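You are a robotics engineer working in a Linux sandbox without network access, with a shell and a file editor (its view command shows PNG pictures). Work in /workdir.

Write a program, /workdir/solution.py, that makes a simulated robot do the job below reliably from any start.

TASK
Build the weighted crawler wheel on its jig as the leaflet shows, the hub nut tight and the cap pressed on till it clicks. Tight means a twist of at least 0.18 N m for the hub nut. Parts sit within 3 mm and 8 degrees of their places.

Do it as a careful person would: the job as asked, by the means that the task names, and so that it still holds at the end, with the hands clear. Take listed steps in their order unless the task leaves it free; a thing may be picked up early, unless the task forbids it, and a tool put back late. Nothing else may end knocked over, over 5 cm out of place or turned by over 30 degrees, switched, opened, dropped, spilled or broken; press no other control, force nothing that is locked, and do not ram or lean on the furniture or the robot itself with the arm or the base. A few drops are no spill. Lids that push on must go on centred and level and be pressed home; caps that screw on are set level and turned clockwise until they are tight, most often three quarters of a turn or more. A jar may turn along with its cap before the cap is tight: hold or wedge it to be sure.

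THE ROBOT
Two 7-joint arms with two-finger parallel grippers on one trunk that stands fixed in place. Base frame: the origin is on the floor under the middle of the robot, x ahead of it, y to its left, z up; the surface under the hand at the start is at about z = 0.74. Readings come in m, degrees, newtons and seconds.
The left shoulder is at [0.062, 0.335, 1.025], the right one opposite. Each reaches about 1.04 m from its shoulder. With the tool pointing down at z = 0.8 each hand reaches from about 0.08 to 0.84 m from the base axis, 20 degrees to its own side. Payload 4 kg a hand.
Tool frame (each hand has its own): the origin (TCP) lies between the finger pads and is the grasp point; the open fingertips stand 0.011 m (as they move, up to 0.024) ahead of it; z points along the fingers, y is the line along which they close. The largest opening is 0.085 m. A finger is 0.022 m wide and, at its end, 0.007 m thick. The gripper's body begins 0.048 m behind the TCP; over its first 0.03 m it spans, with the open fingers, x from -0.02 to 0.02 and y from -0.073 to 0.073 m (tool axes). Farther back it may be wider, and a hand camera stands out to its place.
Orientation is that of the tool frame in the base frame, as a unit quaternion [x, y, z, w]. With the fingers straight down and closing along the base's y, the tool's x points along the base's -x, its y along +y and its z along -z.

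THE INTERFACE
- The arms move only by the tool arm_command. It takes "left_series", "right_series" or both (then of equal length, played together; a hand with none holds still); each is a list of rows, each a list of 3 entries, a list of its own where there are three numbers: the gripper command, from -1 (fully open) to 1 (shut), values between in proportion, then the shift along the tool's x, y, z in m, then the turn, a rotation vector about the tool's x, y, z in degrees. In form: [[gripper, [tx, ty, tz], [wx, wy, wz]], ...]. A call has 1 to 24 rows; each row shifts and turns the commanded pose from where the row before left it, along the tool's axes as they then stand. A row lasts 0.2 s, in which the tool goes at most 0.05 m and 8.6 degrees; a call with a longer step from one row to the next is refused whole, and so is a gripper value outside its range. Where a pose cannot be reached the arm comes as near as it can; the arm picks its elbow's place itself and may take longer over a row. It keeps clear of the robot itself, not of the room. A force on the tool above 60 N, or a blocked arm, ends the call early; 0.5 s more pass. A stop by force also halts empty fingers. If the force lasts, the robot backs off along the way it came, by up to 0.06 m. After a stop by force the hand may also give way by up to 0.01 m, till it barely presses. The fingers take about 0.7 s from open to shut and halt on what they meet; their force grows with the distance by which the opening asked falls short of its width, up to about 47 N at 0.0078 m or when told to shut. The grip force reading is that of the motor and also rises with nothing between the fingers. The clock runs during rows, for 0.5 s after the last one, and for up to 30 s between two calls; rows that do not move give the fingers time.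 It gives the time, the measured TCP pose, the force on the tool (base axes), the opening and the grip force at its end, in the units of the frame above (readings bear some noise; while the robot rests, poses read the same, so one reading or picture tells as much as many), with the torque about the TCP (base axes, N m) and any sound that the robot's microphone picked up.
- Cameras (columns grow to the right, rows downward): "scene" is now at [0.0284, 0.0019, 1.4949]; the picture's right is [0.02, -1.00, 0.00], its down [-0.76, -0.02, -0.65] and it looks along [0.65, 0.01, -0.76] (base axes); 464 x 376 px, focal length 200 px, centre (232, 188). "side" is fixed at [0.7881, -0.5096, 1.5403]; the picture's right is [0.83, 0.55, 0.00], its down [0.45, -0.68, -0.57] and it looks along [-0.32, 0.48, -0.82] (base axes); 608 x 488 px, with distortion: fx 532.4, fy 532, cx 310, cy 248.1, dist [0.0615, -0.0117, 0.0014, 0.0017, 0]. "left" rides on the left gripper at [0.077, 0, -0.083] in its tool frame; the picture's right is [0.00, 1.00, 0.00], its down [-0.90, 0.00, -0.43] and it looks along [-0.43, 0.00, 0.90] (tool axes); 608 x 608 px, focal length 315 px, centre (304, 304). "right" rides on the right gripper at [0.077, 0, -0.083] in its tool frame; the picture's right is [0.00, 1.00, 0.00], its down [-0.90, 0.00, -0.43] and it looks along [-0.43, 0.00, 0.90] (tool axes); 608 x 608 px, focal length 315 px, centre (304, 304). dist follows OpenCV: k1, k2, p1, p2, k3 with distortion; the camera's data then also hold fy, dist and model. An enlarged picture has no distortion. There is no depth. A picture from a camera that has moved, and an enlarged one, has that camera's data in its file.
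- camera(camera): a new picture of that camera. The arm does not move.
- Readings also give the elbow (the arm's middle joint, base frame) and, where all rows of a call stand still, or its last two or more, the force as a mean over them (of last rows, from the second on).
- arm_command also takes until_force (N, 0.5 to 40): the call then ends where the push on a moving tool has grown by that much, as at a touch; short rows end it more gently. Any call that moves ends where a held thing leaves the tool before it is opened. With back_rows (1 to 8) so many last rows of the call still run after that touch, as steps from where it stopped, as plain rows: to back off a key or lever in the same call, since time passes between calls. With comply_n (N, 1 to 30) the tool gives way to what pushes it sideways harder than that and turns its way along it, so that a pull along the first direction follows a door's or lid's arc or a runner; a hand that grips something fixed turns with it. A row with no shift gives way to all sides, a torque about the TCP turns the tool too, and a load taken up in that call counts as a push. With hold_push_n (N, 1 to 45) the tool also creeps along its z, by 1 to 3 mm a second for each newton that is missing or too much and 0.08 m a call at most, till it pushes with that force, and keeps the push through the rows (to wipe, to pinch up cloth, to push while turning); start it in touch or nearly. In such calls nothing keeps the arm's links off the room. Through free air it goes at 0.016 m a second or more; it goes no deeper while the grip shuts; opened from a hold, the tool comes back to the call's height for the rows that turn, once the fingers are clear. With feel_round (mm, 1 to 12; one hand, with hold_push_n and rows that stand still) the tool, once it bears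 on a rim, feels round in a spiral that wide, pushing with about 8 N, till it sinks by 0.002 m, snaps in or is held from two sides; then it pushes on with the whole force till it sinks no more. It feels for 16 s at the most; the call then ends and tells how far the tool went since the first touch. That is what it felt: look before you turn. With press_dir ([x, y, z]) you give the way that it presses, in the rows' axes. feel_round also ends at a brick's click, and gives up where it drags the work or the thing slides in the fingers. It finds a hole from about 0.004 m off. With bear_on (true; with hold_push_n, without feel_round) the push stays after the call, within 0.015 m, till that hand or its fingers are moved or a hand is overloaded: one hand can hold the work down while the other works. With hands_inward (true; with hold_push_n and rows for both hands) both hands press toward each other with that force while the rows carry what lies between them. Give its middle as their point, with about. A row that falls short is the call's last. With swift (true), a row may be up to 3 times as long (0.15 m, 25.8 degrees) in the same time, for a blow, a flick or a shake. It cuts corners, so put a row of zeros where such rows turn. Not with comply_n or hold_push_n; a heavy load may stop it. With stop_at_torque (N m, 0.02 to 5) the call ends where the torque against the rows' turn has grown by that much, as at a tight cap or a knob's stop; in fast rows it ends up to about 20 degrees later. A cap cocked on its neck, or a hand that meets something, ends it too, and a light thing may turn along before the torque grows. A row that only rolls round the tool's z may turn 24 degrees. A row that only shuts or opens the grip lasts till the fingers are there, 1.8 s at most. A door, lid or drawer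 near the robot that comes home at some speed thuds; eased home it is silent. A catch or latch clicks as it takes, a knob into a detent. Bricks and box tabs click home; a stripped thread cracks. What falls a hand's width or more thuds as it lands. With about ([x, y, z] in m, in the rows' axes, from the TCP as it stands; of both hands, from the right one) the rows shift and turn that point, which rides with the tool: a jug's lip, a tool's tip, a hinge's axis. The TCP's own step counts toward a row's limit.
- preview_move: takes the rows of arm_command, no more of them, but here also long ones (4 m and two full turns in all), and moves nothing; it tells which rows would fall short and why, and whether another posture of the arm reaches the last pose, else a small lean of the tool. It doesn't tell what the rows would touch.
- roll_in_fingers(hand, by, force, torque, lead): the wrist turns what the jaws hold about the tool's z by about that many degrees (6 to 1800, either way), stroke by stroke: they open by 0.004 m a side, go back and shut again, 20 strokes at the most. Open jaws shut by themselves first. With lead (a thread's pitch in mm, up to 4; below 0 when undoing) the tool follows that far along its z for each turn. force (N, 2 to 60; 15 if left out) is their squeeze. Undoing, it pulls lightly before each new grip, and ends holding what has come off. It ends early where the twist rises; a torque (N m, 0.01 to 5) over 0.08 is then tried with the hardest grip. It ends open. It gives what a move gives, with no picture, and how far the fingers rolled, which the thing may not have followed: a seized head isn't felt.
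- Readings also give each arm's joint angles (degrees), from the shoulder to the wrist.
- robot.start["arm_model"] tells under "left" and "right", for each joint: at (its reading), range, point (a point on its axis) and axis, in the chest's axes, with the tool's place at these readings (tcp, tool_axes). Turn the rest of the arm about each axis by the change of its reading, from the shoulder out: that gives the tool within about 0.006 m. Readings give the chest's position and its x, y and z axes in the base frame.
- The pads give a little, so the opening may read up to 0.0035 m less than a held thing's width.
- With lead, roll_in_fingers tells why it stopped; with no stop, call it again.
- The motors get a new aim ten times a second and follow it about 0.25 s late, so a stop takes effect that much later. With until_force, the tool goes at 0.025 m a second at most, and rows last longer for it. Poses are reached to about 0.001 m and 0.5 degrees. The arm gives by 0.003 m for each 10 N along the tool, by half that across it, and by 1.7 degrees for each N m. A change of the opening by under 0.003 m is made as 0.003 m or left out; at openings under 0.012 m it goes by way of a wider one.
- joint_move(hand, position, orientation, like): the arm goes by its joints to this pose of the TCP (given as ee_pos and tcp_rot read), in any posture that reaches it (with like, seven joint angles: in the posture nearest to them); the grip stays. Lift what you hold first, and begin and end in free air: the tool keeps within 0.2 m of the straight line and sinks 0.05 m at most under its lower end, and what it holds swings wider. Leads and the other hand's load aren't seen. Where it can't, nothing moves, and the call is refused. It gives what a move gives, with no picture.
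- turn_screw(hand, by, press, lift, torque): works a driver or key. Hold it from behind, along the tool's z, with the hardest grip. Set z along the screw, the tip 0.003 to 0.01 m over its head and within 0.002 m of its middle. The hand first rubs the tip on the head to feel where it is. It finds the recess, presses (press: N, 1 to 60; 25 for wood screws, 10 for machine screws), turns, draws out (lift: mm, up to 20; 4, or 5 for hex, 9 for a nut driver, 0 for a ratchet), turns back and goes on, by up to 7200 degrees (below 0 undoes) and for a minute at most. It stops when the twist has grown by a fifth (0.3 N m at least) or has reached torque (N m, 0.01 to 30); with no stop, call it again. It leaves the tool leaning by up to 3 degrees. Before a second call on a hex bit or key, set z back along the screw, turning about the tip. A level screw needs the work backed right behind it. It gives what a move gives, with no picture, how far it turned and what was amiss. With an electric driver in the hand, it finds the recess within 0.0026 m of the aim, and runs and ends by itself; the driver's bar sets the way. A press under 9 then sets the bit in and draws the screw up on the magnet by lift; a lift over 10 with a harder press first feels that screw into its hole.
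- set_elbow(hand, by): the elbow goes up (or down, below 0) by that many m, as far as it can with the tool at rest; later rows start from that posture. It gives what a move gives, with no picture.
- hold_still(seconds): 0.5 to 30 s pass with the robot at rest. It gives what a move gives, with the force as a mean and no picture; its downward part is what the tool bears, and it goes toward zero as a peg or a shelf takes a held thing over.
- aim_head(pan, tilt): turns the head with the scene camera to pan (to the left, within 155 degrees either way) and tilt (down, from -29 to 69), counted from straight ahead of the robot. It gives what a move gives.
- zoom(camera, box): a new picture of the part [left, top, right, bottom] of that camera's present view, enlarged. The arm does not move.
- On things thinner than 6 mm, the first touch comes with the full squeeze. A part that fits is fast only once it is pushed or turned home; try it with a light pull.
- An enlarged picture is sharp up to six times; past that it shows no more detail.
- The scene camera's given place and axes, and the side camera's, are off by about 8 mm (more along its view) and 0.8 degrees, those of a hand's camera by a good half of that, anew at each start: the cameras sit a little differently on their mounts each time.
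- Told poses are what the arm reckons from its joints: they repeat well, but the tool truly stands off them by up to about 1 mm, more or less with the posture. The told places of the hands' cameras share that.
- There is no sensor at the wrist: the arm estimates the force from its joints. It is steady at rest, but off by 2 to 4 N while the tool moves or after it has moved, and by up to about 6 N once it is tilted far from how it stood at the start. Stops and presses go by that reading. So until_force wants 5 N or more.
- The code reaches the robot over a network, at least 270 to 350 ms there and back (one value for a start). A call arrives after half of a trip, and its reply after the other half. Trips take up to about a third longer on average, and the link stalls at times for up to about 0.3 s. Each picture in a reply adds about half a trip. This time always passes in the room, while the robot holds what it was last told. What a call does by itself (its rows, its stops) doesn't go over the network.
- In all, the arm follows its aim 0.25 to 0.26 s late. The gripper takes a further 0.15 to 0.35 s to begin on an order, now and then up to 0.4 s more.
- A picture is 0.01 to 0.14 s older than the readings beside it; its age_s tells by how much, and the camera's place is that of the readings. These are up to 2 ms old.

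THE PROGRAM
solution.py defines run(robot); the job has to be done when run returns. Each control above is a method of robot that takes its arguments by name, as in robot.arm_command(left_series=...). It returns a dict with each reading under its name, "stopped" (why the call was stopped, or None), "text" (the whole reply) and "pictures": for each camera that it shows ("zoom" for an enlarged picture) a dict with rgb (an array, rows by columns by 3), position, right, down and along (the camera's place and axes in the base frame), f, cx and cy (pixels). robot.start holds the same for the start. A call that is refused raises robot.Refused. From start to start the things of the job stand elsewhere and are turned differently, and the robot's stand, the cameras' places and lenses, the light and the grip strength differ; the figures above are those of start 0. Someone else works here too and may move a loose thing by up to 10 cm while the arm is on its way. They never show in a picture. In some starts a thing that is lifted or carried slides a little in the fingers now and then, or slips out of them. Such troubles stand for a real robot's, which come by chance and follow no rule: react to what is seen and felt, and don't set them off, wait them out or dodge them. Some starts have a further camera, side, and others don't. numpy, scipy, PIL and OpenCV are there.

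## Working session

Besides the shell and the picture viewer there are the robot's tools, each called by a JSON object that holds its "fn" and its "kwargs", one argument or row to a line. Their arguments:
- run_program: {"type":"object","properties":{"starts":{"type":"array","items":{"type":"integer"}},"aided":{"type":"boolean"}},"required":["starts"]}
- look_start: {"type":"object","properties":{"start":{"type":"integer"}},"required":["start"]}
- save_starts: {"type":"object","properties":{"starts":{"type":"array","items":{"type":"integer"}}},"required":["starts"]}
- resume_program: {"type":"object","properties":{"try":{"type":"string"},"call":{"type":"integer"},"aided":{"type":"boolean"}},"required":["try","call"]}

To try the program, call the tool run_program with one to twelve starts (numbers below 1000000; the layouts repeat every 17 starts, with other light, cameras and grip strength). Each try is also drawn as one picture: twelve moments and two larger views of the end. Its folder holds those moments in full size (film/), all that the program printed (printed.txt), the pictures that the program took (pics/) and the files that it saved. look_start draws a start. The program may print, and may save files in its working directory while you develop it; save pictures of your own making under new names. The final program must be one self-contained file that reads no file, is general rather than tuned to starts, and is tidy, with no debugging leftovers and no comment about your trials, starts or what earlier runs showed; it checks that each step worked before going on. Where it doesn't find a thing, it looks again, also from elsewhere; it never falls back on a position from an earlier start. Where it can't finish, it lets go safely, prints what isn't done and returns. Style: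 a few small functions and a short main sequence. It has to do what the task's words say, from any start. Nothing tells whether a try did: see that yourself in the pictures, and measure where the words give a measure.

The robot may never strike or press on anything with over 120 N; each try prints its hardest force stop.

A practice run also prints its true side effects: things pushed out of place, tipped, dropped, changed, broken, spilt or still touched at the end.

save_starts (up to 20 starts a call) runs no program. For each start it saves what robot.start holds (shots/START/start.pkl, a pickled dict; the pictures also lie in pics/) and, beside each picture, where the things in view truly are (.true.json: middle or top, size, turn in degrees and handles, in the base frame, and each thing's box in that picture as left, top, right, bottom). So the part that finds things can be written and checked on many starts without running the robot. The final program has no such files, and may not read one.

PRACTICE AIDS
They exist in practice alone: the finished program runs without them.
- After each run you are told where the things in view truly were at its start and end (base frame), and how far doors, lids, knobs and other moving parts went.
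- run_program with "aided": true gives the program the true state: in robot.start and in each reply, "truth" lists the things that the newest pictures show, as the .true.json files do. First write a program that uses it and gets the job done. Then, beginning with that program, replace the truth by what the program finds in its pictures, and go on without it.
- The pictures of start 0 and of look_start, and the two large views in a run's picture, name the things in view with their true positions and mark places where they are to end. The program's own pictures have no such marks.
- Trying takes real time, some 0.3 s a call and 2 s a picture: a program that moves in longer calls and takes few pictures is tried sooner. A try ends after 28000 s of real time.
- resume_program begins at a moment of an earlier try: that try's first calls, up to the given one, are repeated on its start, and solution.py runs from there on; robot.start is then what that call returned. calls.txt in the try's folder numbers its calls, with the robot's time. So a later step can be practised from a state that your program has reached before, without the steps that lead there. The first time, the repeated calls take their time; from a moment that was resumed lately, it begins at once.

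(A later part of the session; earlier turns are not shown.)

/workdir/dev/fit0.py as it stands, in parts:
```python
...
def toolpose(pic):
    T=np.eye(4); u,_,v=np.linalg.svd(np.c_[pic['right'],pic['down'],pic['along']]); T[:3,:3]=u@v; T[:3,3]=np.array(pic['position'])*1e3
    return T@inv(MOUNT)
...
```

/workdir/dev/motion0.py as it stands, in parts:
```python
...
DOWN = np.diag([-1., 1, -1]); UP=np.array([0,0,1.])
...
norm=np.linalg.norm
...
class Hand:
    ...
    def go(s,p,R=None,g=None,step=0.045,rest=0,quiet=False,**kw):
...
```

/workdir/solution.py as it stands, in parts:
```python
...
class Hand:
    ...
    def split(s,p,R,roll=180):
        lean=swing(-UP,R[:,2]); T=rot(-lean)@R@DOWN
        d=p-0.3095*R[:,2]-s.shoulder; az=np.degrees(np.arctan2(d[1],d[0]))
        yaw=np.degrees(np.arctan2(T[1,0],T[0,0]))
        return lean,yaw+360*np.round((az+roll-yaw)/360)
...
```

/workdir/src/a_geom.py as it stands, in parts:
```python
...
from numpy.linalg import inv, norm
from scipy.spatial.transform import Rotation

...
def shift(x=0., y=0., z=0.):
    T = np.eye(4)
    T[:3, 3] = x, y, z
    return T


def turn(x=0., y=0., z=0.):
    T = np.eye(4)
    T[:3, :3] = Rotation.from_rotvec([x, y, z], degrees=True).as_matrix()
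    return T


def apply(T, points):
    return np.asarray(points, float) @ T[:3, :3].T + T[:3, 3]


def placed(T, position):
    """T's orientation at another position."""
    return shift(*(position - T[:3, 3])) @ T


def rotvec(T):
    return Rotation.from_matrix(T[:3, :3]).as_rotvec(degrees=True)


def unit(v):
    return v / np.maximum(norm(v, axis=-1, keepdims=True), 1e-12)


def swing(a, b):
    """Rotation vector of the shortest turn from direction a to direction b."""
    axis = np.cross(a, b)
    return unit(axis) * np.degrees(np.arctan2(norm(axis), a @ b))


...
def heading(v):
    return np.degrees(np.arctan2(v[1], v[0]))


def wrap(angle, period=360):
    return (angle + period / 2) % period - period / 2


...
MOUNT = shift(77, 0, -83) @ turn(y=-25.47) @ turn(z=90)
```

View /tmp/m.png

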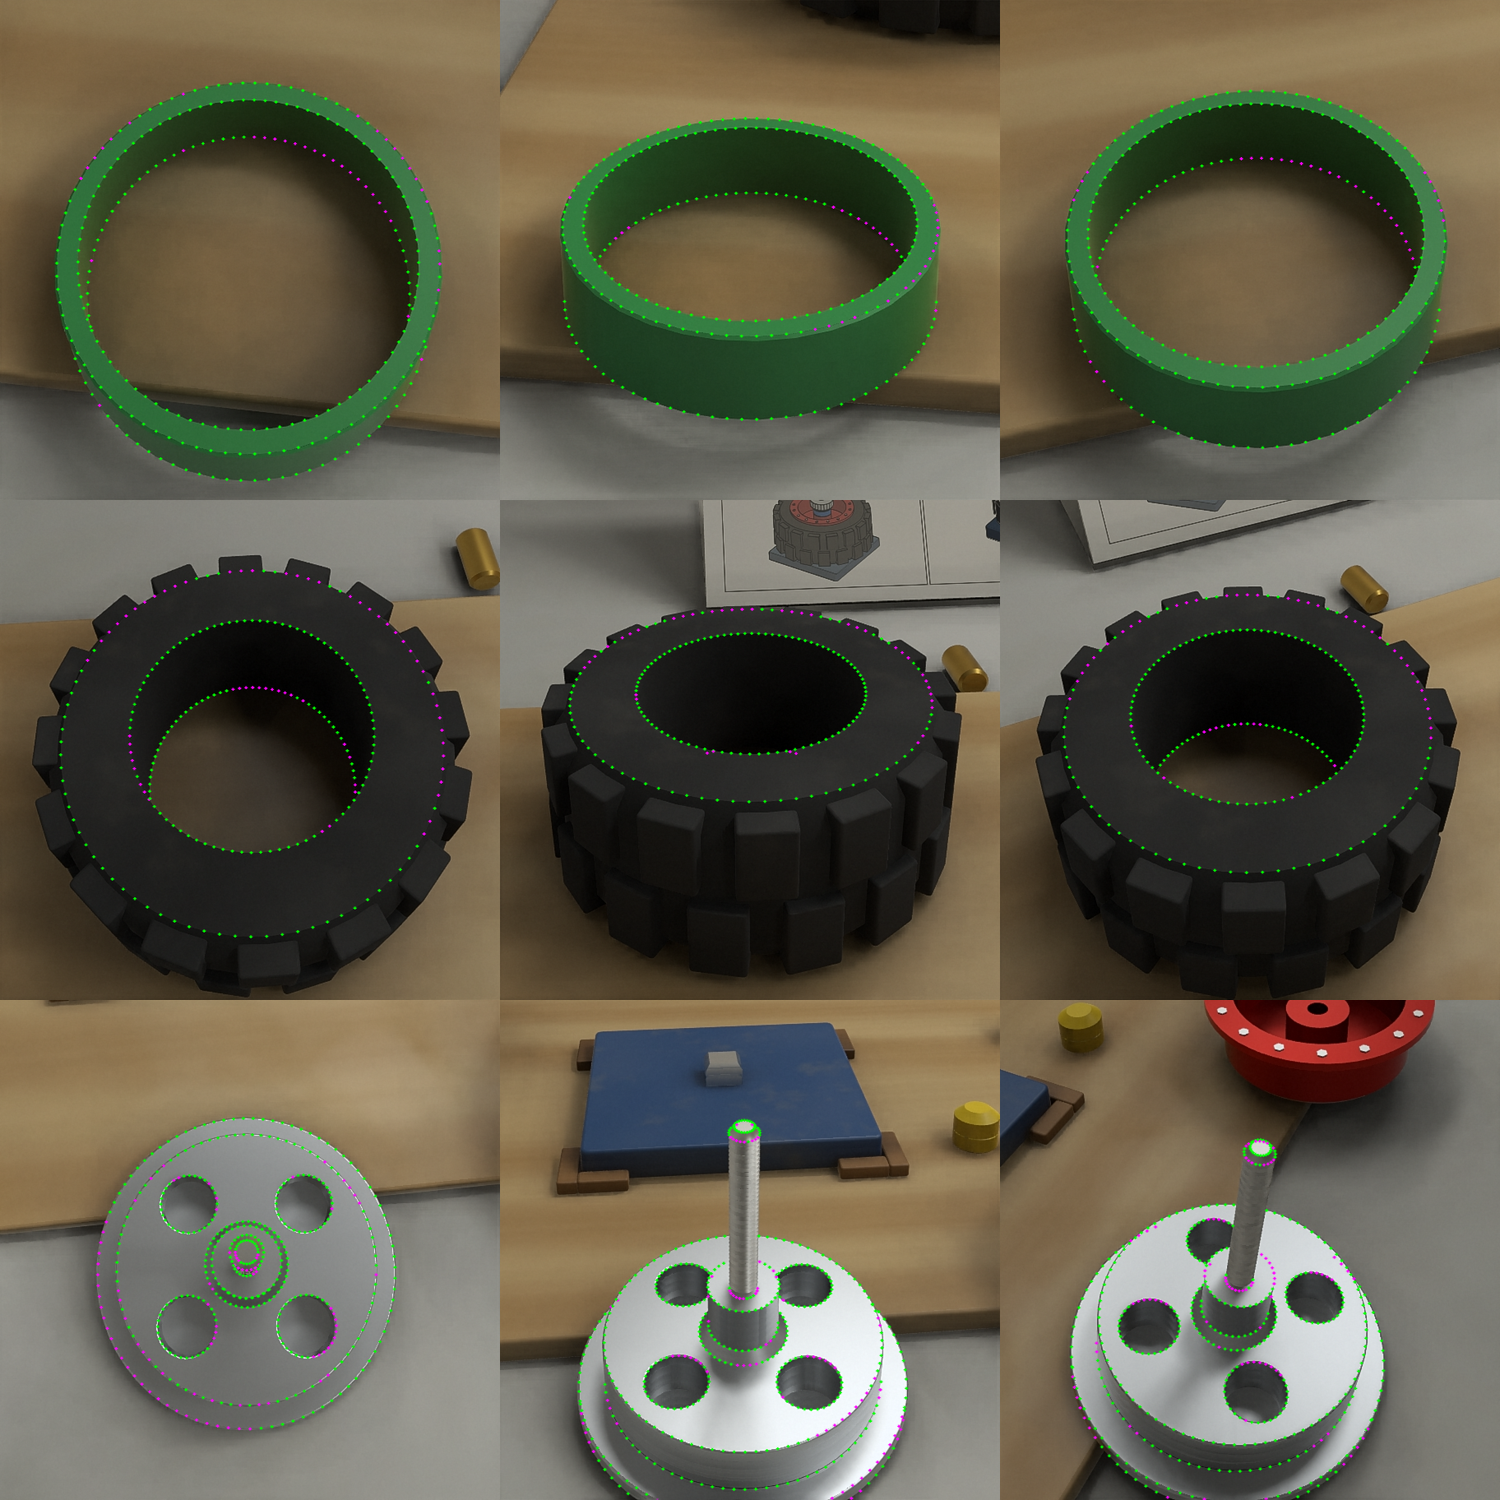

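```bash
cd /workdir; df -h /workdir | tail -1; du -sh runs
cat > src/b_shapes.py <<'E'


# ---------------------------------------------------------------- shapes

def circle(r, z, x=0., y=0.):
    """Points and tangents of a level circle."""
    a = np.linspace(0, 2 * np.pi, int(np.clip(4 * r, 20, 72)), endpoint=False)
    return np.c_[x + r * np.cos(a), y + r * np.sin(a), z + 0 * a, -np.sin(a), np.cos(a), 0 * a]


def line(a, b, count):
    return np.c_[np.linspace(a, b, count + 2)[1:-1], np.tile(unit(np.subtract(b, a, dtype=float)), (count, 1))]


class Round:
    """A turned part, given by its (radius, height) profile. Its origin is the middle of its underside."""

    def __init__(self, profile, circles=None, sides=True):
        self.radius, self.height = np.max(profile, axis=0)
        self.middle = np.array([0, 0, self.height / 2])
        self.circles = np.vstack([circle(*c) for c in circles or [p for p in profile if p[0]]])
        self.sides = [(a[0], a[1], b[1]) for a, b in zip(profile, profile[1:]) if sides and a[0] == b[0] and b[1] - a[1] > 5]
        solid = cv2.fillPoly(np.zeros((800, 600), 'u1'), [np.round(np.multiply(profile, 10) + [0, 50]).astype('i4')], 1)
        self.solid = cv2.erode(solid, np.ones((3, 3)))

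    def edges(self, eye):
        """Points and tangents of the edges that an eye sees (all in the part's frame)."""
        edges = [self.circles]
        for (r, low, high), side in itertools.product(self.sides, (1, -1)):
            if norm(eye[:2]) > 0.15 * abs(eye[2]) + r:
                a = np.arctan2(eye[1], eye[0]) + side * np.arccos(r / norm(eye[:2]))
                x, y = r * np.cos(a), r * np.sin(a)
                edges.append(line((x, y, low), (x, y, high), int((high - low) / 2)))
        edges = np.vstack(edges)
        ray = edges[:, None, :3] + unit(eye - edges[:, :3])[:, None] * np.geomspace(0.3, 90, 48)[:, None]
        row, column = ray[..., 2] * 10 + 50.5, norm(ray[..., :2], axis=2) * 10 + 0.5
        return edges[~self.solid[np.clip(row, 0, 799).astype(int), np.clip(column, 0, 599).astype(int)].any(1)]


class Square:
    """A level square, centred on its origin."""

    def __init__(self, side):
        self.radius, self.middle = side / 2, np.zeros(3)
        self.corners = side / 2 * np.array([[1, 1, 0], [-1, 1, 0], [-1, -1, 0], [1, -1, 0]])

    def edges(self, eye):
        return np.vstack([line(a, b, 10) for a, b in zip(self.corners, np.roll(self.corners, 1, axis=0))])


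PEG = Square(8.4)
POCKETS = [(19, 0), (0, 19), (-19, 0), (0, -19)]
INNER = Round([(0, 0), (36, 0), (36, 3.7), (30, 4), (30, 13.7), (29.6, 14), (9.5, 14), (7.5, 16), (7.5, 27), (3, 27),
               (3, 65.5), (2, 67), (0, 67)],
              [(36, 0.3), (35.8, 3.8), (30, 4), (29.8, 13.9), (9.5, 14), (7.5, 16), (7.5, 27), (2, 67)]
              + [(6.55, 13.85, x, y) for x, y in POCKETS])
WEIGHT = Round([(0, 0), (4.8, 0), (6, 1.2), (6, 20.8), (4.8, 22), (0, 22)])
RING = Round([(26, 0), (29.2, 0), (29.7, 0.5), (29.7, 13.5), (29.2, 14), (26, 14)],
             [(26, 0.3), (29.65, 0.4), (29.7, 13.5), (29.2, 14), (26, 14)])
TYRE = Round([(33, 0), (47, 0), (54, 3), (54, 40), (47, 44), (30.3, 44), (30.3, 3)], [(30.3, 44), (47, 44), (30.3, 3)], False)
OUTER = Round([(3.3, 0), (28, 0), (29.8, 2), (29.8, 19), (36, 19), (36, 22), (27.1, 22), (27.1, 3), (10, 3), (10, 15), (3.3, 15)],
              [(29.8, 2), (36, 19), (36, 22), (27.1, 22), (10, 15), (3.3, 15)])
WASHER = Round([(3.3, 0), (9.55, 0), (9.95, 0.4), (9.95, 6.6), (9.55, 7), (3.3, 7)])
NUT = Round([(3.3, 0), (7, 0), (7, 3), (12.8, 3), (12.8, 10.8), (12.6, 11), (3.3, 11)], [(12.6, 11), (3.3, 11), (12.7, 3.2), (3.3, 0)])
CAP = Round([(3.1, 0), (7, 0), (7, 9.5), (4, 12), (0, 12), (0, 6), (3.1, 6)], [(3.1, 0), (7, 0), (7, 9.5), (4, 12)])
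E
cat > src/c_vision.py <<'E'


# ---------------------------------------------------------------- pictures

def tip_ahead(opening):
    """How far the fingertips stand ahead of the TCP."""
    return np.sqrt(57.5 ** 2 - (opening / 2 - 5.5) ** 2) - 33


def camera_pose(picture):
    T = shift(*np.multiply(picture['position'], 1000))
    T[:3, :3] = Rotation.from_matrix(np.c_[picture['right'], picture['down'], picture['along']]).as_matrix()
    return T


class View:
    """A picture with its camera's pose; from a hand's camera, also with the fingers that hide a part of it."""

    def __init__(self, picture, camera, tool=None, opening=None):
        self.rgb, self.camera, self.tool, self.opening = picture['rgb'], camera, tool, opening
        self.f, self.centre = picture['f'], np.array([picture['cx'], picture['cy']]) - 0.5
        self.size = np.array(self.rgb.shape[1::-1])
        self.tones = cv2.GaussianBlur(np.sqrt(self.rgb.astype('f4') + 8) * 20, (0, 0), 1)
        self.grain = max(0.5, np.median(norm(self.tones[:, 2:] - self.tones[:, :-2], axis=2)) / 2)

    @property
    def eye(self):
        return self.camera[:3, 3]

    def project(self, points):
        p = apply(inv(self.camera), points)
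        return p[..., :2] / np.maximum(p[..., 2:], 1) * self.f + self.centre

    def rays(self, pixels):
        pixels = np.asarray(pixels, float)
        return np.concatenate([(pixels - self.centre) / self.f, np.ones_like(pixels[..., :1])], -1) @ self.camera[:3, :3].T

    def on_level(self, pixels, z):
        rays = self.rays(pixels)
        return self.eye + rays * (z - self.eye[2]) / np.minimum(rays[..., 2:], -1e-3)

    def scale(self, point):
        """Pixels to the millimetre at that point."""
        return self.f / max(apply(inv(self.camera), point)[2], 1)

    def sample(self, image, pixels):
        return cv2.remap(image, pixels.astype('f4'), None, cv2.INTER_CUBIC, borderMode=cv2.BORDER_REPLICATE)

    def shows(self, points):
        """Which points lie in the picture and are not behind the gripper."""
        pixels = self.project(points)
        shown = ((pixels > 3) & (pixels < self.size - 4)).all(-1)
        if self.tool is None:
            return shown
        half, tip = self.opening / 2, tip_ahead(self.opening)
        boxes = [((-11.5, half + 0.3, tip - 39), (11.5, half + 8.5, tip + 0.5)), ((-8, half + 7, tip - 39), (8, half + 17, tip - 2)),
                 ((-20, max(min(half, 15), half - 20), -70), (20, 90, tip - 37)), ((-40, 0, -120), (37, 45, -47))]
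        eye = apply(inv(self.tool), self.eye)
        rays = apply(inv(self.tool), points) - eye
        for box, side in itertools.product(boxes, (1, -1)):
            a, b = ((np.multiply(corner, [1, side, 1]) - eye) / (rays + 1e-9) for corner in box)
            enters, leaves = np.minimum(a, b).max(-1), np.maximum(a, b).min(-1)
            shown &= ~((enters < leaves) & (enters < 1) & (leaves > 0))
        return shown

    def outline(self, shape, T):
        """The shape's edges at pose T that this view shows: points, their pixels and the directions there."""
        edges = shape.edges(apply(inv(T), self.eye))
        points = apply(T, edges[:, :3])
        shown = self.shows(points)
        points, tangents = points[shown], edges[shown, 3:] @ T[:3, :3].T
        pixels = self.project(points)
        return points, pixels, unit(self.project(points + 0.1 * tangents) - pixels)

    def match(self, shape, T, reach):
        """For each edge point: the plane through the nearest edge in the picture, the distance to it, and its clearness."""
        points, pixels, along = self.outline(shape, T)
        if len(points) < 8:
            return np.zeros((1, 3)), np.zeros((1, 3)), np.zeros(1), np.zeros(1)
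        across = along[:, ::-1] * [1, -1]
        width = max(reach * self.scale(points.mean(0)), 1)
        steps = np.arange(-int(1.5 * width) - 3, int(1.5 * width) + 4)
        strip = pixels[:, None] + steps[:, None] * across[:, None]
        tones = sum(self.sample(self.tones, strip + k * along[:, None]) for k in (-1.5, 0, 1.5)) / 3
        slope = norm(tones[:, 2:] - tones[:, :-2], axis=2) / 2
        before, here, after, steps = slope[:, :-2], slope[:, 1:-1], slope[:, 2:], steps[2:-2]
        clear = np.clip((here - 1.5 * self.grain) / (here + 2 * self.grain), 0, 1) * (here > before) * (here >= after)
        best = np.arange(len(points)), (clear * np.exp(-0.5 * (steps / width) ** 2)).argmax(1)
        peak = 0.5 * (before[best] - after[best]) / np.minimum(before[best] - 2 * here[best] + after[best], -1e-6)
        found = pixels + (steps[best[1]] + np.clip(peak, -0.5, 0.5))[:, None] * across
        normals = unit(np.cross(self.rays(found), self.rays(found + along)))
        return points, normals, ((points - self.eye) * normals).sum(1), clear[best]


def middle(shape, T):
    return apply(T, shape.middle)


def fit(shape, T, views, sigma, reach=1.2):
    """Pull a shape from pose T onto the edges in the views; gives the pose and the share of its edges that were found.

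    sigma: how far it may shift (3) and turn (3) from T. Each view but the last may be a little off."""
    pivot, count = middle(shape, T), 6 + 3 * len(views)
    stiffness = 1 / np.r_[sigma, [0.3] * (count - 9), [1e-3] * 3] ** 2
    x = np.zeros(count)
    for tolerance in np.r_[np.geomspace(reach, 0.25, 6), 0.25]:
        pose = shift(*(pivot + x[:3])) @ turn(*x[3:6]) @ shift(*-pivot) @ T
        H, g, shares = np.diag(stiffness), -stiffness * x, []
        for view, k in zip(views, range(6, count, 3)):
            points, normals, miss, clear = view.match(shape, shift(*x[k:k + 3]) @ pose, tolerance)
            pixel = 1 / view.scale(pivot)
            weight = clear / (1 + (miss / max(0.4 * tolerance, 0.5 * pixel)) ** 2) ** 2
            J = np.zeros((len(points), count))
            J[:, :3] = J[:, k:k + 3] = normals
            J[:, 3:6] = np.radians(np.cross(points - pivot - x[:3], normals))
            weighted = J.T * weight / len(points) / max(0.02, 0.1 * pixel) ** 2
            H, g = H + weighted @ J, g - weighted @ miss
            shares.append(np.mean(np.minimum(2 * clear, 1) * np.exp(-0.5 * (miss / max(0.15, 0.6 * pixel)) ** 2)))
        x += np.linalg.solve(H, g)
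    return pose, min(shares)


def search(shape, guesses, view, radius, keep=4):
    """Slide each guessed pose level over the picture, up to radius; gives those that lie best on its edges."""
    scale = view.scale(middle(shape, guesses[0]))
    zoom = min(1., 1 / (scale * (0.3 + 0.012 * shape.radius)))
    slopes = cv2.Sobel(view.tones, -1, 1, 0, scale=1 / 8) + 1j * cv2.Sobel(view.tones, -1, 0, 1, scale=1 / 8)
    field = (slopes ** 2).sum(2)
    field /= abs(field) + (5 * view.grain) ** 2
    field = cv2.resize(np.dstack([field.real, field.imag]).astype('f4'), None, fx=zoom, fy=zoom, interpolation=cv2.INTER_AREA)
    n = int(radius * scale * zoom) + 1
    field = np.pad(cv2.GaussianBlur(field, (0, 0), 0.7), ((n, n + 1), (n, n + 1), (0, 0)))
    found = []
    for T in guesses:
        _, pixels, along = view.outline(shape, T)
        twice = -(along[:, 0] + 1j * along[:, 1]) ** 2
        votes = np.zeros((2 * n + 1, 2 * n + 1), 'f4')
        for (u, v), w in zip(((pixels + 0.5) * zoom).astype(int), np.c_[twice.real, twice.imag].astype('f4')):
            votes += field[v:v + 2 * n + 1, u:u + 2 * n + 1] @ w
        _, top, _, at = cv2.minMaxLoc(votes)
        here = middle(shape, T)
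        there = view.on_level(view.project(here) + (np.array(at) - n) / zoom, here[2])
        found.append((top / (len(pixels) + 20), shift(*(there - here)) @ T))
    return [T for _, T in sorted(found, key=lambda item: -item[0])[:keep]]
E
cat > src/d_hand.py <<'E'


# ---------------------------------------------------------------- the hands

UPPER_ARM, FOREARM, WRIST_TO_TCP = 421., 314., 309.5
FULLY_OPEN = 85.


class Trouble(Exception):
    """A step did not go as meant."""


def between(A, B, t, extra_turn=0.):
    """The tool pose at share t of the way from A to B: its lean and its turn about the upright change evenly."""
    leans = [swing(-UP, T[:3, 2]) for T in (A, B)]
    yaws = [heading((turn(*-lean) @ T @ DOWN)[:, 0]) for lean, T in zip(leans, (A, B))]
    yaw = yaws[0] + t * (wrap(yaws[1] - yaws[0]) + extra_turn)
    return shift(*(A + t * (B - A))[:3, 3]) @ turn(*(leans[0] + t * (leans[1] - leans[0]))) @ turn(z=yaw) @ DOWN


class Hand:
    def __init__(self, robot, name):
        self.robot, self.name, self.side = robot, name, 1 if name == 'left' else -1
        self.shoulder = np.array([60., 333. * self.side, 1025.])
        self.reading, self.mount, self.grip = robot.start, MOUNT, -1.
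        self.pose = self.measured()

    def read(self, what):
        return np.array(self.reading[f'{self.name}_{what}'], float)

    def measured(self):
        return shift(*1000 * self.read('ee_pos')) @ turn(*Rotation.from_quat(self.read('tcp_rot')).as_rotvec(degrees=True))

    @property
    def opening(self):
        return 1000 * float(self.read('opening'))

    def posture(self, T):
        """With the elbow up: the elbow's place, the arm's stretch, and the wrist's twist, bend and roll (0 to 360)."""
        line = T[:3, 3] - WRIST_TO_TCP * T[:3, 2] - self.shoulder
        stretch, forward = norm(line), unit(line)
        span = np.clip(stretch, 150, UPPER_ARM + FOREARM - 1)
        a = (UPPER_ARM ** 2 - FOREARM ** 2 + span ** 2) / (2 * span)
        hinge = unit(np.cross(UP, forward))
        upper = a * forward + np.sqrt(UPPER_ARM ** 2 - a ** 2) * np.cross(forward, hinge)
        bend = swing(unit(span * forward - upper), T[:3, 2])
        roll = np.degrees(np.arctan2(-bend @ T[:3, 0], bend @ T[:3, 1])) % 360
        return self.shoulder + upper, stretch, norm(swing(hinge, unit(bend))), norm(bend), roll

    def strain(self, T):
        """Zero where the arm takes the pose with ease; over one where it comes near its limits."""
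        _, stretch, twist, bend, roll = self.posture(T)
        excess = [(stretch - 712) / 12, (330 - stretch) / 40, (twist - 80) / 25, (35 - bend) / 12, (bend - 98) / 10,
                  (abs(roll - 180) - 135) / 15]
        return float(np.sum(np.maximum(excess, 0) ** 2))

    def way(self, goal, count=12):
        """Poses from here to the goal, turning the way round that the last joint allows."""
        rolls = [self.posture(between(self.pose, goal, t))[4] for t in np.linspace(0, 1, 13)]
        now = 180 - self.side * self.read('joint angles')[6]
        ends = now + wrap(rolls[0] - now) + wrap(np.diff(rolls)).sum()
        extra = 360 * np.round((rolls[-1] - ends) / 360) if not -15 < ends < 375 or abs(rolls[-1] - 180) < 165 else 0
        return [between(self.pose, goal, t, extra) for t in np.linspace(0, 1, count + 1)[1:]]

    def play(self, rows, **options):
        self.reading = self.robot.arm_command(**{self.name + '_series': rows}, **options)
        return self.reading['stopped']

    def still(self, count):
        return [[self.grip, [0, 0, 0], [0, 0, 0]]] * count

    def follow(self, poses, step=40., rest=1, **options):
        """Go through the poses in straight lines; gives why the arm stopped or fell short, or None."""
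        rows, at = [], self.pose
        for goal in poses:
            count = int(max(norm((goal - at)[:3, 3]) / step, norm(rotvec(inv(at) @ goal)) / 8.3)) + 1
            start, rotation = at, rotvec(inv(at) @ goal)
            for t in np.arange(1, count + 1) / count:
                pose = placed(start @ turn(*t * rotation), (start + t * (goal - start))[:3, 3])
                change, at = inv(at) @ pose, pose
                rows.append([self.grip, (change[:3, 3] / 1000).tolist(), rotvec(change).tolist()])
        rows += self.still(rest)
        stopped = None
        for k in range(0, len(rows), 24):
            stopped = stopped or self.play(rows[k:k + 24], **options)
        error = inv(at) @ self.measured()
        missed = norm(error[:3, 3]), norm(rotvec(error))
        self.pose = self.measured() if stopped or missed[0] > 2 or missed[1] > 1 else at
        return stopped or (f'the {self.name} hand fell short' if missed[0] > 6 or missed[1] > 4 else None)

    def move(self, *poses, **options):
        failure = self.follow(poses, **options)
        if failure:
            raise Trouble(failure)

    def raise_elbow(self):
        if norm(1000 * self.read('elbow') - self.posture(self.pose)[0]) > 70:
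            self.reading = self.robot.set_elbow(hand=self.name, by=0.25)

    def open_to(self, width):
        """Set the opening; a width of zero shuts the fingers as hard as they go."""
        self.grip = float(np.clip(1 - 2 * width / FULLY_OPEN, -1, 1))
        self.play(self.still(1))

    def look(self, point=None, radius=None):
        """Take a picture, enlarged round the point if one is given. It also tells the tool's pose most exactly."""
        if point is None:
            picture = self.robot.camera(camera=self.name)['pictures'][self.name]
        else:
            p = apply(inv(self.pose @ self.mount), point)
            half = int(np.clip(315 * radius / max(p[2], 1), 51, 304))
            u, v = np.clip(304 + 315 * p[:2] / max(p[2], 1), half, 608 - half).astype(int).tolist()
            picture = self.robot.zoom(camera=self.name, box=[u - half, v - half, u + half, v + half])['pictures']['zoom']
        self.pose = camera_pose(picture) @ inv(MOUNT)
        return View(picture, self.pose @ self.mount, self.pose, self.opening)

    def aimed(self, orientation, point, distance, offset=(0., -0.2)):
        """The tool pose of that orientation whose camera has the point at that distance and offset from its axis."""
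        camera = orientation @ self.mount
        return shift(*(point - apply(camera, distance * unit(np.r_[offset, 1.])))) @ orientation
E
cat > dev/peg.py <<'E'
import pickle
exec(''.join(open(f'/workdir/src/{n}.py').read() for n in('a_geom','b_shapes','c_vision')))
np.set_printoptions(precision=2,suppress=True,linewidth=170)
L=pickle.load(open('runs/005_start0/log.pkl','rb'))
mount=MOUNT@shift(-2.498,2.554,-0.68)@turn(.077,.401,.14)
V=[View(e['pic'],camera_pose(e['pic'])@inv(MOUNT)@mount) for e in L if e['tag']=='peg']
for side in(8,8.2,8.4,8.6,8.8,9):
    P=Square(side); T=search(P,[shift(612,-42,763.5)],V[0],10)[0]
    T,s=fit(P,T,V,[3,3,3,.01,.01,3]); print(side,T[:3,3],heading(T[:,0]),s)
E
python3 dev/peg.py
```

```text
/dev/vda        252G  1.6G   80G   2% /
153M	runs
8 [616.27 -45.61 763.82] 0.05473242903829347 0.4998090987834722
8.2 [615.15 -45.7  763.6 ] 0.10133689096889885 0.470801149734036
8.4 [616.07 -45.4  763.82] 0.0502174688152252 0.49982483697568203
8.6 [615.93 -45.25 763.89] 0.030260594553238814 0.4995296413536943
8.8 [615.79 -44.97 764.07] 0.06678940128275547 0.45592298740680104
9 [615.53 -44.76 764.17] 0.043585713682616274 0.6587029773656647
```

```bash
cd /workdir; sed -i 's/for side in(.*):/for side in(8.9,9,9.1,9.2,9.3,9.4,9.5,9.6,9.8,10):/' dev/peg.py; python3 dev/peg.py
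```

```text
8.9 [615.68 -44.9  764.1 ] 0.022891547855183172 0.5437759295501399
9 [615.53 -44.76 764.17] 0.043585713682616274 0.6587029773656647
9.1 [615.54 -44.72 764.15] 0.06982313339326632 0.7199695899607957
9.2 [615.59 -44.84 763.99] 0.0647461955943782 0.7511743527905883
9.3 [615.66 -45.07 763.71] 0.06544883447643479 0.7526672941206479
9.4 [615.73 -45.23 763.5 ] 0.06852219595179256 0.7163680257254418
9.5 [615.79 -45.21 763.47] 0.01057208849416939 0.6309798204544286
9.6 [615.88 -45.17 763.43] 0.048242546986293905 0.5799597799673221
9.8 [615.43 -44.88 763.62] 0.05822326675049354 0.6085627953320577
10 [615.28 -45.37 763.8 ] 0.048802504938699524 0.6533102974414492
```

```bash
cd /workdir; cat >> dev/peg.py <<'E'
for v in V:
  for side in (9,9.1,9.2,9.3,9.4):
    P=Square(side); T=search(P,[shift(612,-42,763.5)],v,10)[0]
    T,s=fit(P,T,[v],[3,3,30,.01,.01,3]); print(side,T[:3,3],round(heading(T[:,0]),2),round(s,2), v.grain)
E
python3 dev/peg.py | tail -15
```

```text
9 [614.96 -44.99 769.09] 0.04 1.0 0.5
9.1 [615.29 -45.05 767.06] 0.04 1.0 0.5
9.2 [615.61 -45.12 765.04] 0.04 1.0 0.5
9.3 [615.94 -45.18 763.01] 0.04 1.0 0.5
9.4 [616.26 -45.25 760.98] 0.04 1.0 0.5
9 [611.96 -43.96 766.37] 0.08 0.75 0.5
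9.1 [613.48 -44.29 765.33] 0.08 0.75 0.5
9.2 [615.01 -44.62 764.28] 0.08 0.75 0.5
9.3 [616.53 -44.95 763.24] 0.08 0.76 0.5
9.4 [618.05 -45.28 762.2 ] 0.08 0.75 0.5
9 [614.57 -41.68 767.74] 0.08 1.0 0.5
9.1 [614.97 -42.92 766.26] 0.09 1.0 0.5
9.2 [615.37 -44.17 764.78] 0.08 1.0 0.5
9.3 [615.77 -45.42 763.3 ] 0.09 1.0 0.5
9.4 [616.17 -46.66 761.83] 0.09 1.0 0.5
```

```bash
cd /workdir; sed -i 's/Square(8.4)/Square(9.27)/' src/b_shapes.py; python3 - <<'E'
import pickle,json,glob
L=pickle.load(open('runs/005_start0/log.pkl','rb'))
S={}
for e in L:
    for t in e['truth'] or []: S[t['name']]=t
for k,t in S.items():
    if not any(w in k for w in('hub','rim','brass','ring','tyre')): print({a:b for a,b in t.items() if a!='box'})
E
cat > src/e_bench.py <<'E'


# ---------------------------------------------------------------- the jig, and the cameras' true places

TABLE_GUESS, BOARD_THICKNESS, PLATE_THICKNESS, PEG_HEIGHT = 740., 6., 10., 7.5


def facing(hand, point, roll, outward=0., sideways=0.):
    """A tool orientation near straight down. roll turns the camera from the shoulder's side toward the other arm."""
    bearing = heading(point - hand.shoulder)
    return turn(z=bearing) @ turn(sideways, -outward) @ turn(z=hand.side * roll) @ DOWN


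def hand_balls(opening):
    """Balls (x, y, z, radius) that fill the gripper, its camera and the wrist."""
    y, z = opening / 2, tip_ahead(opening)
    finger = np.array([(7, y + 4, z - 4, 4), (-7, y + 4, z - 4, 4), (0, y + 5, z - 5, 5), (5, y + 7, z - 15, 7), (-5, y + 7, z - 15, 7),
                       (0, y + 10, z - 30, 12), (0, y + 20, z - 50, 19), (0, 42 + y / 4, -72, 21)])
    body = [(0, 0, -90, 39), (0, 0, -135, 46), (0, 0, -190, 50), (0, 0, -250, 50), (0, 0, -310, 55), (80, 0, -100, 30), (60, 0, -165, 35)]
    return np.vstack([finger, finger * [1, -1, 1, 1], body])


def lowest(T, opening=FULLY_OPEN):
    balls = hand_balls(opening)
    return (apply(T, balls[:, :3])[:, 2] - balls[:, 3]).min()


def park(hand):
    spot = np.array([330., 290. * hand.side, 1030.])
    goal = placed(facing(hand, spot, 60), spot)
    if norm((goal - hand.pose)[:3, 3]) > 20:
        hand.move(shift(z=max(0, 900 - hand.pose[2, 3])) @ hand.pose)
        hand.move(*hand.way(goal), step=48, rest=0)
        hand.raise_elbow()


def spot_jig(view):
    """The middle of the blue square plate in a view, turned as its sides are, or None."""
    r, g, b = np.moveaxis(cv2.GaussianBlur(view.rgb.astype('f4'), (0, 0), 1) + 4, 2, 0)
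    contours, _ = cv2.findContours((b > 1.25 * r).astype('u1'), cv2.RETR_EXTERNAL, cv2.CHAIN_APPROX_NONE)
    level = TABLE_GUESS + BOARD_THICKNESS + PLATE_THICKNESS - 3
    for contour in contours:
        outline = view.on_level(contour[:, 0], level)[:, :2].astype('f4')
        centre, sides, angle = cv2.minAreaRect(outline)
        if 80 < min(sides) and max(sides) < 112 and cv2.contourArea(outline) > 0.85 * sides[0] * sides[1]:
            T = shift(*centre, level) @ turn(z=wrap(angle, 90))
            around = view.sample(view.rgb, view.project(apply(T, circle(75, -7)[:, :3]))[None])[0].astype(float)
            if np.mean(around[:, 0] > 1.2 * around[:, 2]) > 0.5:
                return T
    return None


def find_jig(robot, hands):
    for pan in 0, 20, -20:
        robot.aim_head(pan=pan, tilt=50)
        picture = robot.zoom(camera='scene', box=[116, 94, 348, 282])['pictures']['zoom']
        found = spot_jig(View(picture, camera_pose(picture)))
        if found is not None:
            return found
    for hand, y in itertools.product(hands, (100, -50)):
        spot = np.array([480., y * hand.side, 1020.])
        hand.move(*hand.way(placed(facing(hand, spot, 50), spot)))
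        found = spot_jig(hand.look())
        park(hand)
        if found is not None:
            return found
    raise Trouble('the jig was not found')


def outlook(hand, point, distance, roll, outward=0., sideways=0., offset=(0., -0.2), above=TABLE_GUESS + 100):
    """A pose for a look at the point: as asked, or leaning and drawn back as far as reach and clearance call for."""
    options = []
    for more, back, spin in itertools.product(range(0, 50, 6), range(0, 120, 15), (0, 15, 30)):
        T = hand.aimed(facing(hand, point, roll + spin, outward + more, sideways), point, distance + back, offset)
        options.append((20 * hand.strain(T) + more / 6 + back / 15 + spin / 10 + max(0, above - lowest(T)), T))
    return min(options, key=lambda option: option[0])[1]


def solve_mount(sights, peg):
    """The camera's mount and the peg's pose that explain where the peg's corners were seen."""
    def unpack(x):
        return MOUNT @ shift(*x[:3]) @ turn(*x[3:6]), peg @ shift(*x[6:9]) @ turn(z=x[9])

    def misses(x):
        mount, top = unpack(x)
        seen = [apply(inv(tool @ mount) @ top, PEG.corners) for tool, _ in sights]
        errors = np.array([p[:, :2] - rays * p[:, 2:] for p, (_, rays) in zip(seen, sights)])
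        shifts = errors.mean(1, keepdims=True)
        return np.r_[shifts.ravel() / 0.15, (errors - shifts).ravel() / 0.025, x[:6] / [5, 5, 5, 0.6, 0.6, 0.6]]

    result = least_squares(misses, np.zeros(10), loss='soft_l1', f_scale=2)
    return *unpack(result.x), 0.15 * np.sqrt(np.mean(result.fun[:2 * len(sights)] ** 2))


def calibrate(hand, plate):
    """Look at the jig's peg from several sides: gives the top of the peg and corrects the camera's mount."""
    hand.move(*hand.way(outlook(hand, plate[:3, 3], 230, 50)))
    hand.raise_elbow()
    closer = spot_jig(hand.look())
    peg, sights = (plate if closer is None else closer) @ shift(z=PEG_HEIGHT + 3), []
    for distance, roll, outward, sideways, offset in [
            (190, 50, 0, 0, (0, -0.2)), (170, 50, 28, 0, (0.45, -0.3)), (170, 70, 0, 22, (-0.45, -0.3)), (170, 130, 0, -22, (0, -0.6)),
            (250, 175, 0, 0, (0.4, -0.1)), (170, 215, 0, 0, (-0.1, 0)), (170, 180, 25, 0, (0, -0.2)), (170, 100, 0, 0, (0, -0.1))]:
        hand.move(*hand.way(outlook(hand, peg[:3, 3], distance, roll, outward, sideways * hand.side, offset)), rest=2)
        view = hand.look(peg[:3, 3], 26)
        guesses = search(PEG, [peg @ shift(z=z) for z in (-8, 0, 8)], view, 18)
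        pose, share = max((fit(PEG, T, [view], [9, 9, 9, 1, 1, 3], 0.6) for T in guesses), key=lambda f: f[1])
        if share > 0.6:
            corners = apply(inv(view.camera) @ pose, PEG.corners)
            sights.append((view.tool, corners[:, :2] / corners[:, 2:]))
            hand.mount, peg, scatter = solve_mount(sights, peg)
    if len(sights) < 5 or scatter > 0.6:
        raise Trouble(f'the {hand.name} camera did not make out the peg')
    return peg
E
sed -i 's/^from scipy.spatial.transform import Rotation/from scipy.optimize import least_squares\nfrom scipy.spatial.transform import Rotation/' src/a_geom.py
cat > dev/trace.py <<'E'


# ---- DEV tracing
import pickle, time
np.set_printoptions(precision=2, suppress=True, linewidth=200)
LOG = []
TAG = ['']
_look = Hand.look
def _traced_look(self, point=None, radius=None):
    v = _look(self, point, radius)
    LOG.append(dict(tag=TAG[0], hand=self.name, tool=v.tool, mount=self.mount, opening=v.opening, f=v.f, centre=v.centre, point=point, radius=radius,
                    t=self.reading['t'], sum=int(v.rgb.astype('i8').sum()), joints=self.read('joint angles'), elbow=self.read('elbow')))
    v.index = len(LOG) - 1
    return v
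Hand.look = _traced_look
WALL = [0]
_play = Hand.play
def _traced_play(self, rows, **o):
    s = _play(self, rows, **o)
    r = self.reading
    WALL[0] = max(WALL[0], r['left_elbow'][1])
    extra = [l for l in r['text'].split('\n') if ':' not in l or any(w in l for w in ('sound', 'heard', 'click', 'felt', 'thud'))]
    if s or extra or o: print('     [%s t=%.0f]' % (self.name, r['t']), o, s or '', extra or '', 'F', self.read('wrist_force'), 'p', self.read('ee_pos') * 1000)
    return s
Hand.play = _traced_play
def dump(**k):
    print('max left elbow y', WALL[0], 'cpu', time.process_time())
    pickle.dump(dict(log=LOG, **k), open('log.pkl', 'wb'))
E
cat > dev/collect.py <<'E'
def run(robot):
    hands=[Hand(robot,'left'),Hand(robot,'right')]
    info={}
    try:
        for h in hands: park(h); print(h.name,h.read('joint angles'),h.read('elbow'))
        plate=find_jig(robot,hands); print('plate',plate[:3,3],heading(plate[:,0]))
        global solve_mount
        sm=solve_mount
        def sm2(s,p):
            r=sm(s,p); info.setdefault('sights',{})[h.name]=list(s)
            if len(s)>=7: print('  n',len(s),(inv(MOUNT)@r[0])[:3,3],rotvec(inv(MOUNT)@r[0]),'peg',r[1][:3,3],round(heading(r[1][:,0]),2),'scatter',round(r[2],3))
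            return r
        solve_mount=sm2
        for h in hands:
            TAG[0]='cal'; peg=calibrate(h,plate); info[h.name]=(h.mount,peg)
            TAG[0]='survey'
            for y in ((0,190) if h.side>0 else (-190,)):
                P=apply(peg,[0,y,-17.5])
                h.move(*h.way(outlook(h,P,340,50,offset=(0,-0.45)))); h.look(P,200)
            truth={}
            for t in TRUTH(robot): 
                X=np.array(t['centre'])*1000
                if (X[1]>peg[1,3]-20)!=(h.side>0): continue
                TAG[0]=t['name']
                for roll,out in ((50,15),(110,5)):
                    h.move(*h.way(outlook(h,X,180,roll,out))); h.look(X,15+max(t['size'])*600)
                h.raise_elbow()
            park(h)
    except Trouble as e: print('TROUBLE',e)
    dump(**info)
def TRUTH(robot):
    return [t for t in robot.start['truth'] if any(w in t['name'] for w in('hub ','rim','brass','lock ring','crawler')) and 'size' in t]
E
cat > dev/mk.sh <<'E'
#!/bin/bash
cd /workdir; cat src/*.py dev/trace.py "$@" > solution.py; python3 -m py_compile solution.py
E
chmod +x dev/mk.sh; dev/mk.sh dev/collect.py
```

```text
{'name': 'wheel jig', 'centre': [0.615, -0.045, 0.755], 'size': [0.09, 0.09, 0.018], 'yaw': -90.0, 'tilt': 0, 'foot_top_z': [0.746, 0.763]}
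{'name': 'wheel kit board', 'centre': [0.615, -0.045, 0.745], 'size': [0.5, 0.224, 0.01], 'yaw': -90.0, 'tilt': 0, 'foot_top_z': [0.74, 0.75]}
{'name': 'folded club t-shirt', 'centre': [0.549, -0.436, 0.75], 'size': [0.215, 0.244, 0.021], 'yaw': -91.0, 'tilt': 0, 'foot_top_z': [0.738, 0.762]}
{'name': 'caddy', 'centre': [0.532, 0.317, 0.757], 'size': [0.16, 0.16, 0.035], 'yaw': -90.0, 'tilt': 0, 'foot_top_z': [0.74, 0.775]}
{'name': 'wheel leaflet', 'centre': [0.912, -0.086, 0.873], 'size': [0.42, 0.193, 0.265], 'yaw': -89.0, 'tilt': 0, 'foot_top_z': [0.74, 1.005]}
{'name': 'transponder', 'centre': [0.665, 0.26, 0.748], 'size': [0.034, 0.026, 0.017], 'yaw': -102.0, 'tilt': 0, 'foot_top_z': [0.74, 0.757]}
{'name': 'thermometer', 'centre': [0.749, 0.26, 0.749], 'size': [0.028, 0.064, 0.018], 'yaw': -84.0, 'tilt': 0, 'foot_top_z': [0.74, 0.758]}
{'name': 'orange club t-shirt', 'centre': [0.832, -0.421, 0.779], 'corners': [[0.932, -0.45, 0.75], [0.898, -0.325, 0.754], [0.747, -0.383, 0.754], [0.764, -0.53, 0.748]], 'top_z': 0.871, 'own_corners': [[0.827, -0.502, 0.746], [0.809, -0.426, 0.745], [0.93, -0.405, 0.745], [0.759, -0.482, 0.747]], 'lies_open': 0.17, 'neck': [0.885, -0.33, 0.745]}
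{'name': 'stopwatch', 'centre': [0.671, 0.337, 0.748], 'size': [0.048, 0.052, 0.017], 'yaw': -82.0, 'tilt': 0, 'foot_top_z': [0.74, 0.757]}
```

{"fn": "run_program", "kwargs": {
  "starts": [0,5,14],
  "aided": true
}}

```text
start 0: the program ran to its end; ended at 229 s after 109 calls; force stops 0; side effects: none; picture: runs/006_start0/film.png
truly, at the start (base frame, m): inner rim middle [0.485, -0.041, 0.778], turned 40.0 degrees; brass weight middle [0.57, -0.19, 0.757], turned 12.0 degrees; brass weight middle [0.743, 0.02, 0.746], turned 90.0 degrees; brass weight middle [0.656, -0.291, 0.757], turned 112.0 degrees; brass weight middle [0.699, -0.253, 0.757], turned -102.0 degrees; green lock ring middle [0.521, 0.146, 0.753], turned -52.0 degrees; crawler tyre middle [0.665, 0.11, 0.768], turned -90.0 degrees; outer rim middle [0.51, -0.151, 0.757], turned -180.0 degrees; hub washer middle [0.507, -0.284, 0.749], turned -23.0 degrees; hub nut middle [0.657, -0.171, 0.751], turned 147.0 degrees; hub cap middle [0.581, -0.122, 0.752], turned -97.0 degrees; folded club t-shirt middle [0.551, -0.428, 0.771], turned -89.0 degrees; folded club t-shirt middle [0.549, -0.436, 0.75], turned -91.0 degrees; wheel jig middle [0.615, -0.045, 0.755], turned -90.0 degrees; wheel kit board middle [0.615, -0.045, 0.745], turned -90.0 degrees; caddy middle [0.532, 0.317, 0.757], turned -90.0 degrees
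truly, at the end (base frame, m): inner rim middle [0.485, -0.041, 0.778], turned 40.0 degrees; brass weight middle [0.57, -0.19, 0.757], turned 12.0 degrees; brass weight middle [0.743, 0.02, 0.746], turned 90.0 degrees; brass weight middle [0.656, -0.291, 0.757], turned 112.0 degrees; brass weight middle [0.699, -0.253, 0.757], turned -102.0 degrees; green lock ring middle [0.521, 0.146, 0.753], turned -52.0 degrees; crawler tyre middle [0.665, 0.11, 0.768], turned -90.0 degrees; outer rim middle [0.51, -0.151, 0.757], turned -180.0 degrees; hub washer middle [0.507, -0.284, 0.749], turned -23.0 degrees; hub nut middle [0.657, -0.171, 0.751], turned 147.0 degrees; hub cap middle [0.581, -0.122, 0.752], turned -97.0 degrees; caddy middle [0.532, 0.317, 0.757], turned -90.0 degrees; folded club t-shirt middle [0.551, -0.428, 0.771], turned -89.0 degrees; folded club t-shirt middle [0.549, -0.436, 0.75], turned -91.0 degrees; transponder middle [0.665, 0.26, 0.748], turned -102.0 degrees; stopwatch middle [0.671, 0.337, 0.748], turned -82.0 degrees
left [ -0.9  -3.3  -8.4 112.9  -0.6  70.  121.8] [0.03 0.33 1.45]
right [-104.4    4.1 -113.3  111.3    4.    70.4  118.6] [ 0.04 -0.35  1.45]
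plate [622.73 -34.44 753.  ] -0.03585052490234375
  n 7 [ 0.3   2.75 -7.36] [-0.21  0.12  0.34] peg [615.13 -43.87 763.33] -0.04 scatter 0.074
  n 8 [ 0.34  2.77 -7.39] [-0.21  0.11  0.33] peg [615.13 -43.9  763.29] -0.03 scatter 0.095
  n 7 [-2.23  3.2  -1.09] [0.24 0.28 0.25] peg [615.52 -45.08 763.88] -0.13 scatter 0.11
  n 8 [-2.1   3.22 -1.17] [0.23 0.26 0.23] peg [615.48 -45.09 763.91] -0.12 scatter 0.122
max left elbow y 0.335 cpu 5.890664256

start 5: the program ran to its end; ended at 212 s after 99 calls; force stops 0; side effects: none; picture: runs/006_start5/film.png
truly, at the start (base frame, m): inner rim middle [0.482, 0.233, 0.777], turned -126.0 degrees; brass weight middle [0.739, 0.07, 0.751], turned -135.0 degrees; brass weight middle [0.616, 0.226, 0.757], turned 140.0 degrees; brass weight middle [0.632, -0.046, 0.757], turned -134.0 degrees; brass weight middle [0.685, -0.034, 0.757], turned -12.0 degrees; green lock ring middle [0.507, 0.121, 0.753], turned -179.0 degrees; crawler tyre middle [0.685, 0.337, 0.768], turned -33.0 degrees; outer rim middle [0.655, 0.043, 0.757], turned -173.0 degrees; hub washer middle [0.5, -0.078, 0.748], turned -118.0 degrees; hub nut middle [0.692, 0.128, 0.751], turned -6.0 degrees; hub cap middle [0.54, 0.04, 0.752], turned -20.0 degrees; folded club t-shirt middle [0.551, -0.228, 0.771], turned -89.0 degrees; folded club t-shirt middle [0.549, -0.236, 0.75], turned -91.0 degrees; caddy middle [0.532, 0.517, 0.757], turned -90.0 degrees; transponder middle [0.665, 0.46, 0.748], turned -102.0 degrees; wheel jig middle [0.615, 0.155, 0.755], turned -90.0 degrees
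truly, at the end (base frame, m): inner rim middle [0.482, 0.233, 0.777], turned -126.0 degrees; brass weight middle [0.739, 0.07, 0.751], turned -135.0 degrees; brass weight middle [0.616, 0.226, 0.757], turned 140.0 degrees; brass weight middle [0.632, -0.046, 0.757], turned -134.0 degrees; brass weight middle [0.685, -0.034, 0.757], turned -12.0 degrees; green lock ring middle [0.507, 0.121, 0.753], turned -179.0 degrees; crawler tyre middle [0.685, 0.337, 0.768], turned -33.0 degrees; outer rim middle [0.655, 0.043, 0.757], turned -173.0 degrees; hub washer middle [0.5, -0.078, 0.748], turned -118.0 degrees; hub nut middle [0.692, 0.128, 0.751], turned -6.0 degrees; hub cap middle [0.54, 0.04, 0.752], turned -20.0 degrees; folded club t-shirt middle [0.551, -0.228, 0.771], turned -89.0 degrees; folded club t-shirt middle [0.549, -0.236, 0.75], turned -91.0 degrees; caddy middle [0.532, 0.517, 0.757], turned -90.0 degrees; wheel jig middle [0.615, 0.155, 0.755], turned -90.0 degrees; wheel kit board middle [0.615, 0.155, 0.745], turned -90.0 degrees
left [ 27.4  -3.8  18.1 113.3   1.1  70.3 119.6] [0.04 0.35 1.45]
right [-13.3  -2.8 -19.9 112.2  -1.2  70.4 122.9] [ 0.04 -0.33  1.44]
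plate [615.23 152.52 753.  ] -0.01983642578125
  n 7 [ 0.62 -5.21  8.53] [ 0.33 -0.07  0.3 ] peg [615.63 155.38 763.7 ] -0.0 scatter 0.192
  n 8 [ 0.55 -5.08  8.48] [ 0.36 -0.05  0.32] peg [615.61 155.38 763.74] -0.01 scatter 0.173
  n 7 [-4.09  2.25  0.8 ] [-0.11  0.12  0.15] peg [615.93 154.39 763.23] -0.11 scatter 0.195
  n 8 [-4.08  2.34  0.97] [-0.07  0.12  0.17] peg [615.97 154.38 763.24] -0.13 scatter 0.209
max left elbow y 0.347 cpu 5.831034793

start 14: the program ran to its end; ended at 163 s after 75 calls; force stops 0; side effects: none; picture: runs/006_start14/film.png
truly, at the start (base frame, m): inner rim middle [0.483, 0.257, 0.777], turned 45.0 degrees; brass weight middle [0.525, 0.123, 0.757], turned -78.0 degrees; brass weight middle [0.694, -0.082, 0.757], turned 34.0 degrees; brass weight middle [0.707, -0.031, 0.757], turned -174.0 degrees; brass weight middle [0.659, 0.235, 0.757], turned -165.0 degrees; green lock ring middle [0.555, 0.382, 0.753], turned 22.0 degrees; crawler tyre middle [0.665, 0.31, 0.768], turned -90.0 degrees; outer rim middle [0.703, 0.049, 0.757], turned -10.0 degrees; hub washer middle [0.498, 0.168, 0.747], turned 90.0 degrees; hub nut middle [0.493, 0.0, 0.747], turned 174.0 degrees; hub cap middle [0.693, 0.164, 0.752], turned -57.0 degrees; bit case lid middle [0.479, -0.61, 0.764], turned to 180.0 degrees (shut 0.0, open 180.0); small nut socket middle [0.58, -0.622, 0.778], turned 10.0 degrees; medium nut socket middle [0.57, -0.635, 0.778], turned -10.0 degrees; hex bit middle [0.551, -0.653, 0.773], turned 45.0 degrees; small nut socket middle [0.591, -0.633, 0.778], turned -50.0 degrees
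truly, at the end (base frame, m): inner rim middle [0.483, 0.257, 0.777], turned 45.0 degrees; brass weight middle [0.525, 0.123, 0.757], turned -78.0 degrees; brass weight middle [0.694, -0.082, 0.757], turned 34.0 degrees; brass weight middle [0.707, -0.031, 0.757], turned -174.0 degrees; brass weight middle [0.659, 0.235, 0.757], turned -165.0 degrees; green lock ring middle [0.555, 0.382, 0.753], turned 22.0 degrees; crawler tyre middle [0.665, 0.31, 0.768], turned -90.0 degrees; outer rim middle [0.703, 0.049, 0.757], turned -10.0 degrees; hub washer middle [0.498, 0.168, 0.747], turned 90.0 degrees; hub nut middle [0.493, 0.0, 0.747], turned 174.0 degrees; hub cap middle [0.693, 0.164, 0.752], turned -57.0 degrees; wheel jig middle [0.615, 0.155, 0.755], turned -90.0 degrees; wheel kit board middle [0.615, 0.155, 0.745], turned -90.0 degrees; wheel leaflet middle [0.886, 0.127, 0.873], turned -95.0 degrees; transponder middle [0.665, 0.46, 0.748], turned -102.0 degrees; thermometer middle [0.749, 0.46, 0.749], turned -84.0 degrees
truly, parts that move: bit case lid turns from 0 (shut) to 180 (open) degrees: 180 at the start, 180 to 180 on the way, 180 at the end
left [ 13.   -3.4   4.5 113.    0.3  70.4 120.4] [0.04 0.34 1.45]
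right [  5.3  -3.1  -2.9 112.9   0.   70.3 121. ] [ 0.04 -0.34  1.45]
plate [602.39 144.8  753.  ] -0.0746612548828125
  n 7 [0.   0.84 4.58] [0.08 0.32 0.47] peg [614.71 155.68 763.91] 0.03 scatter 0.254
  n 8 [0.1  0.9  4.56] [0.09 0.3  0.46] peg [614.73 155.65 763.91] 0.04 scatter 0.246
TROUBLE the right camera did not make out the peg
max left elbow y 0.3542 cpu 4.823082393
```

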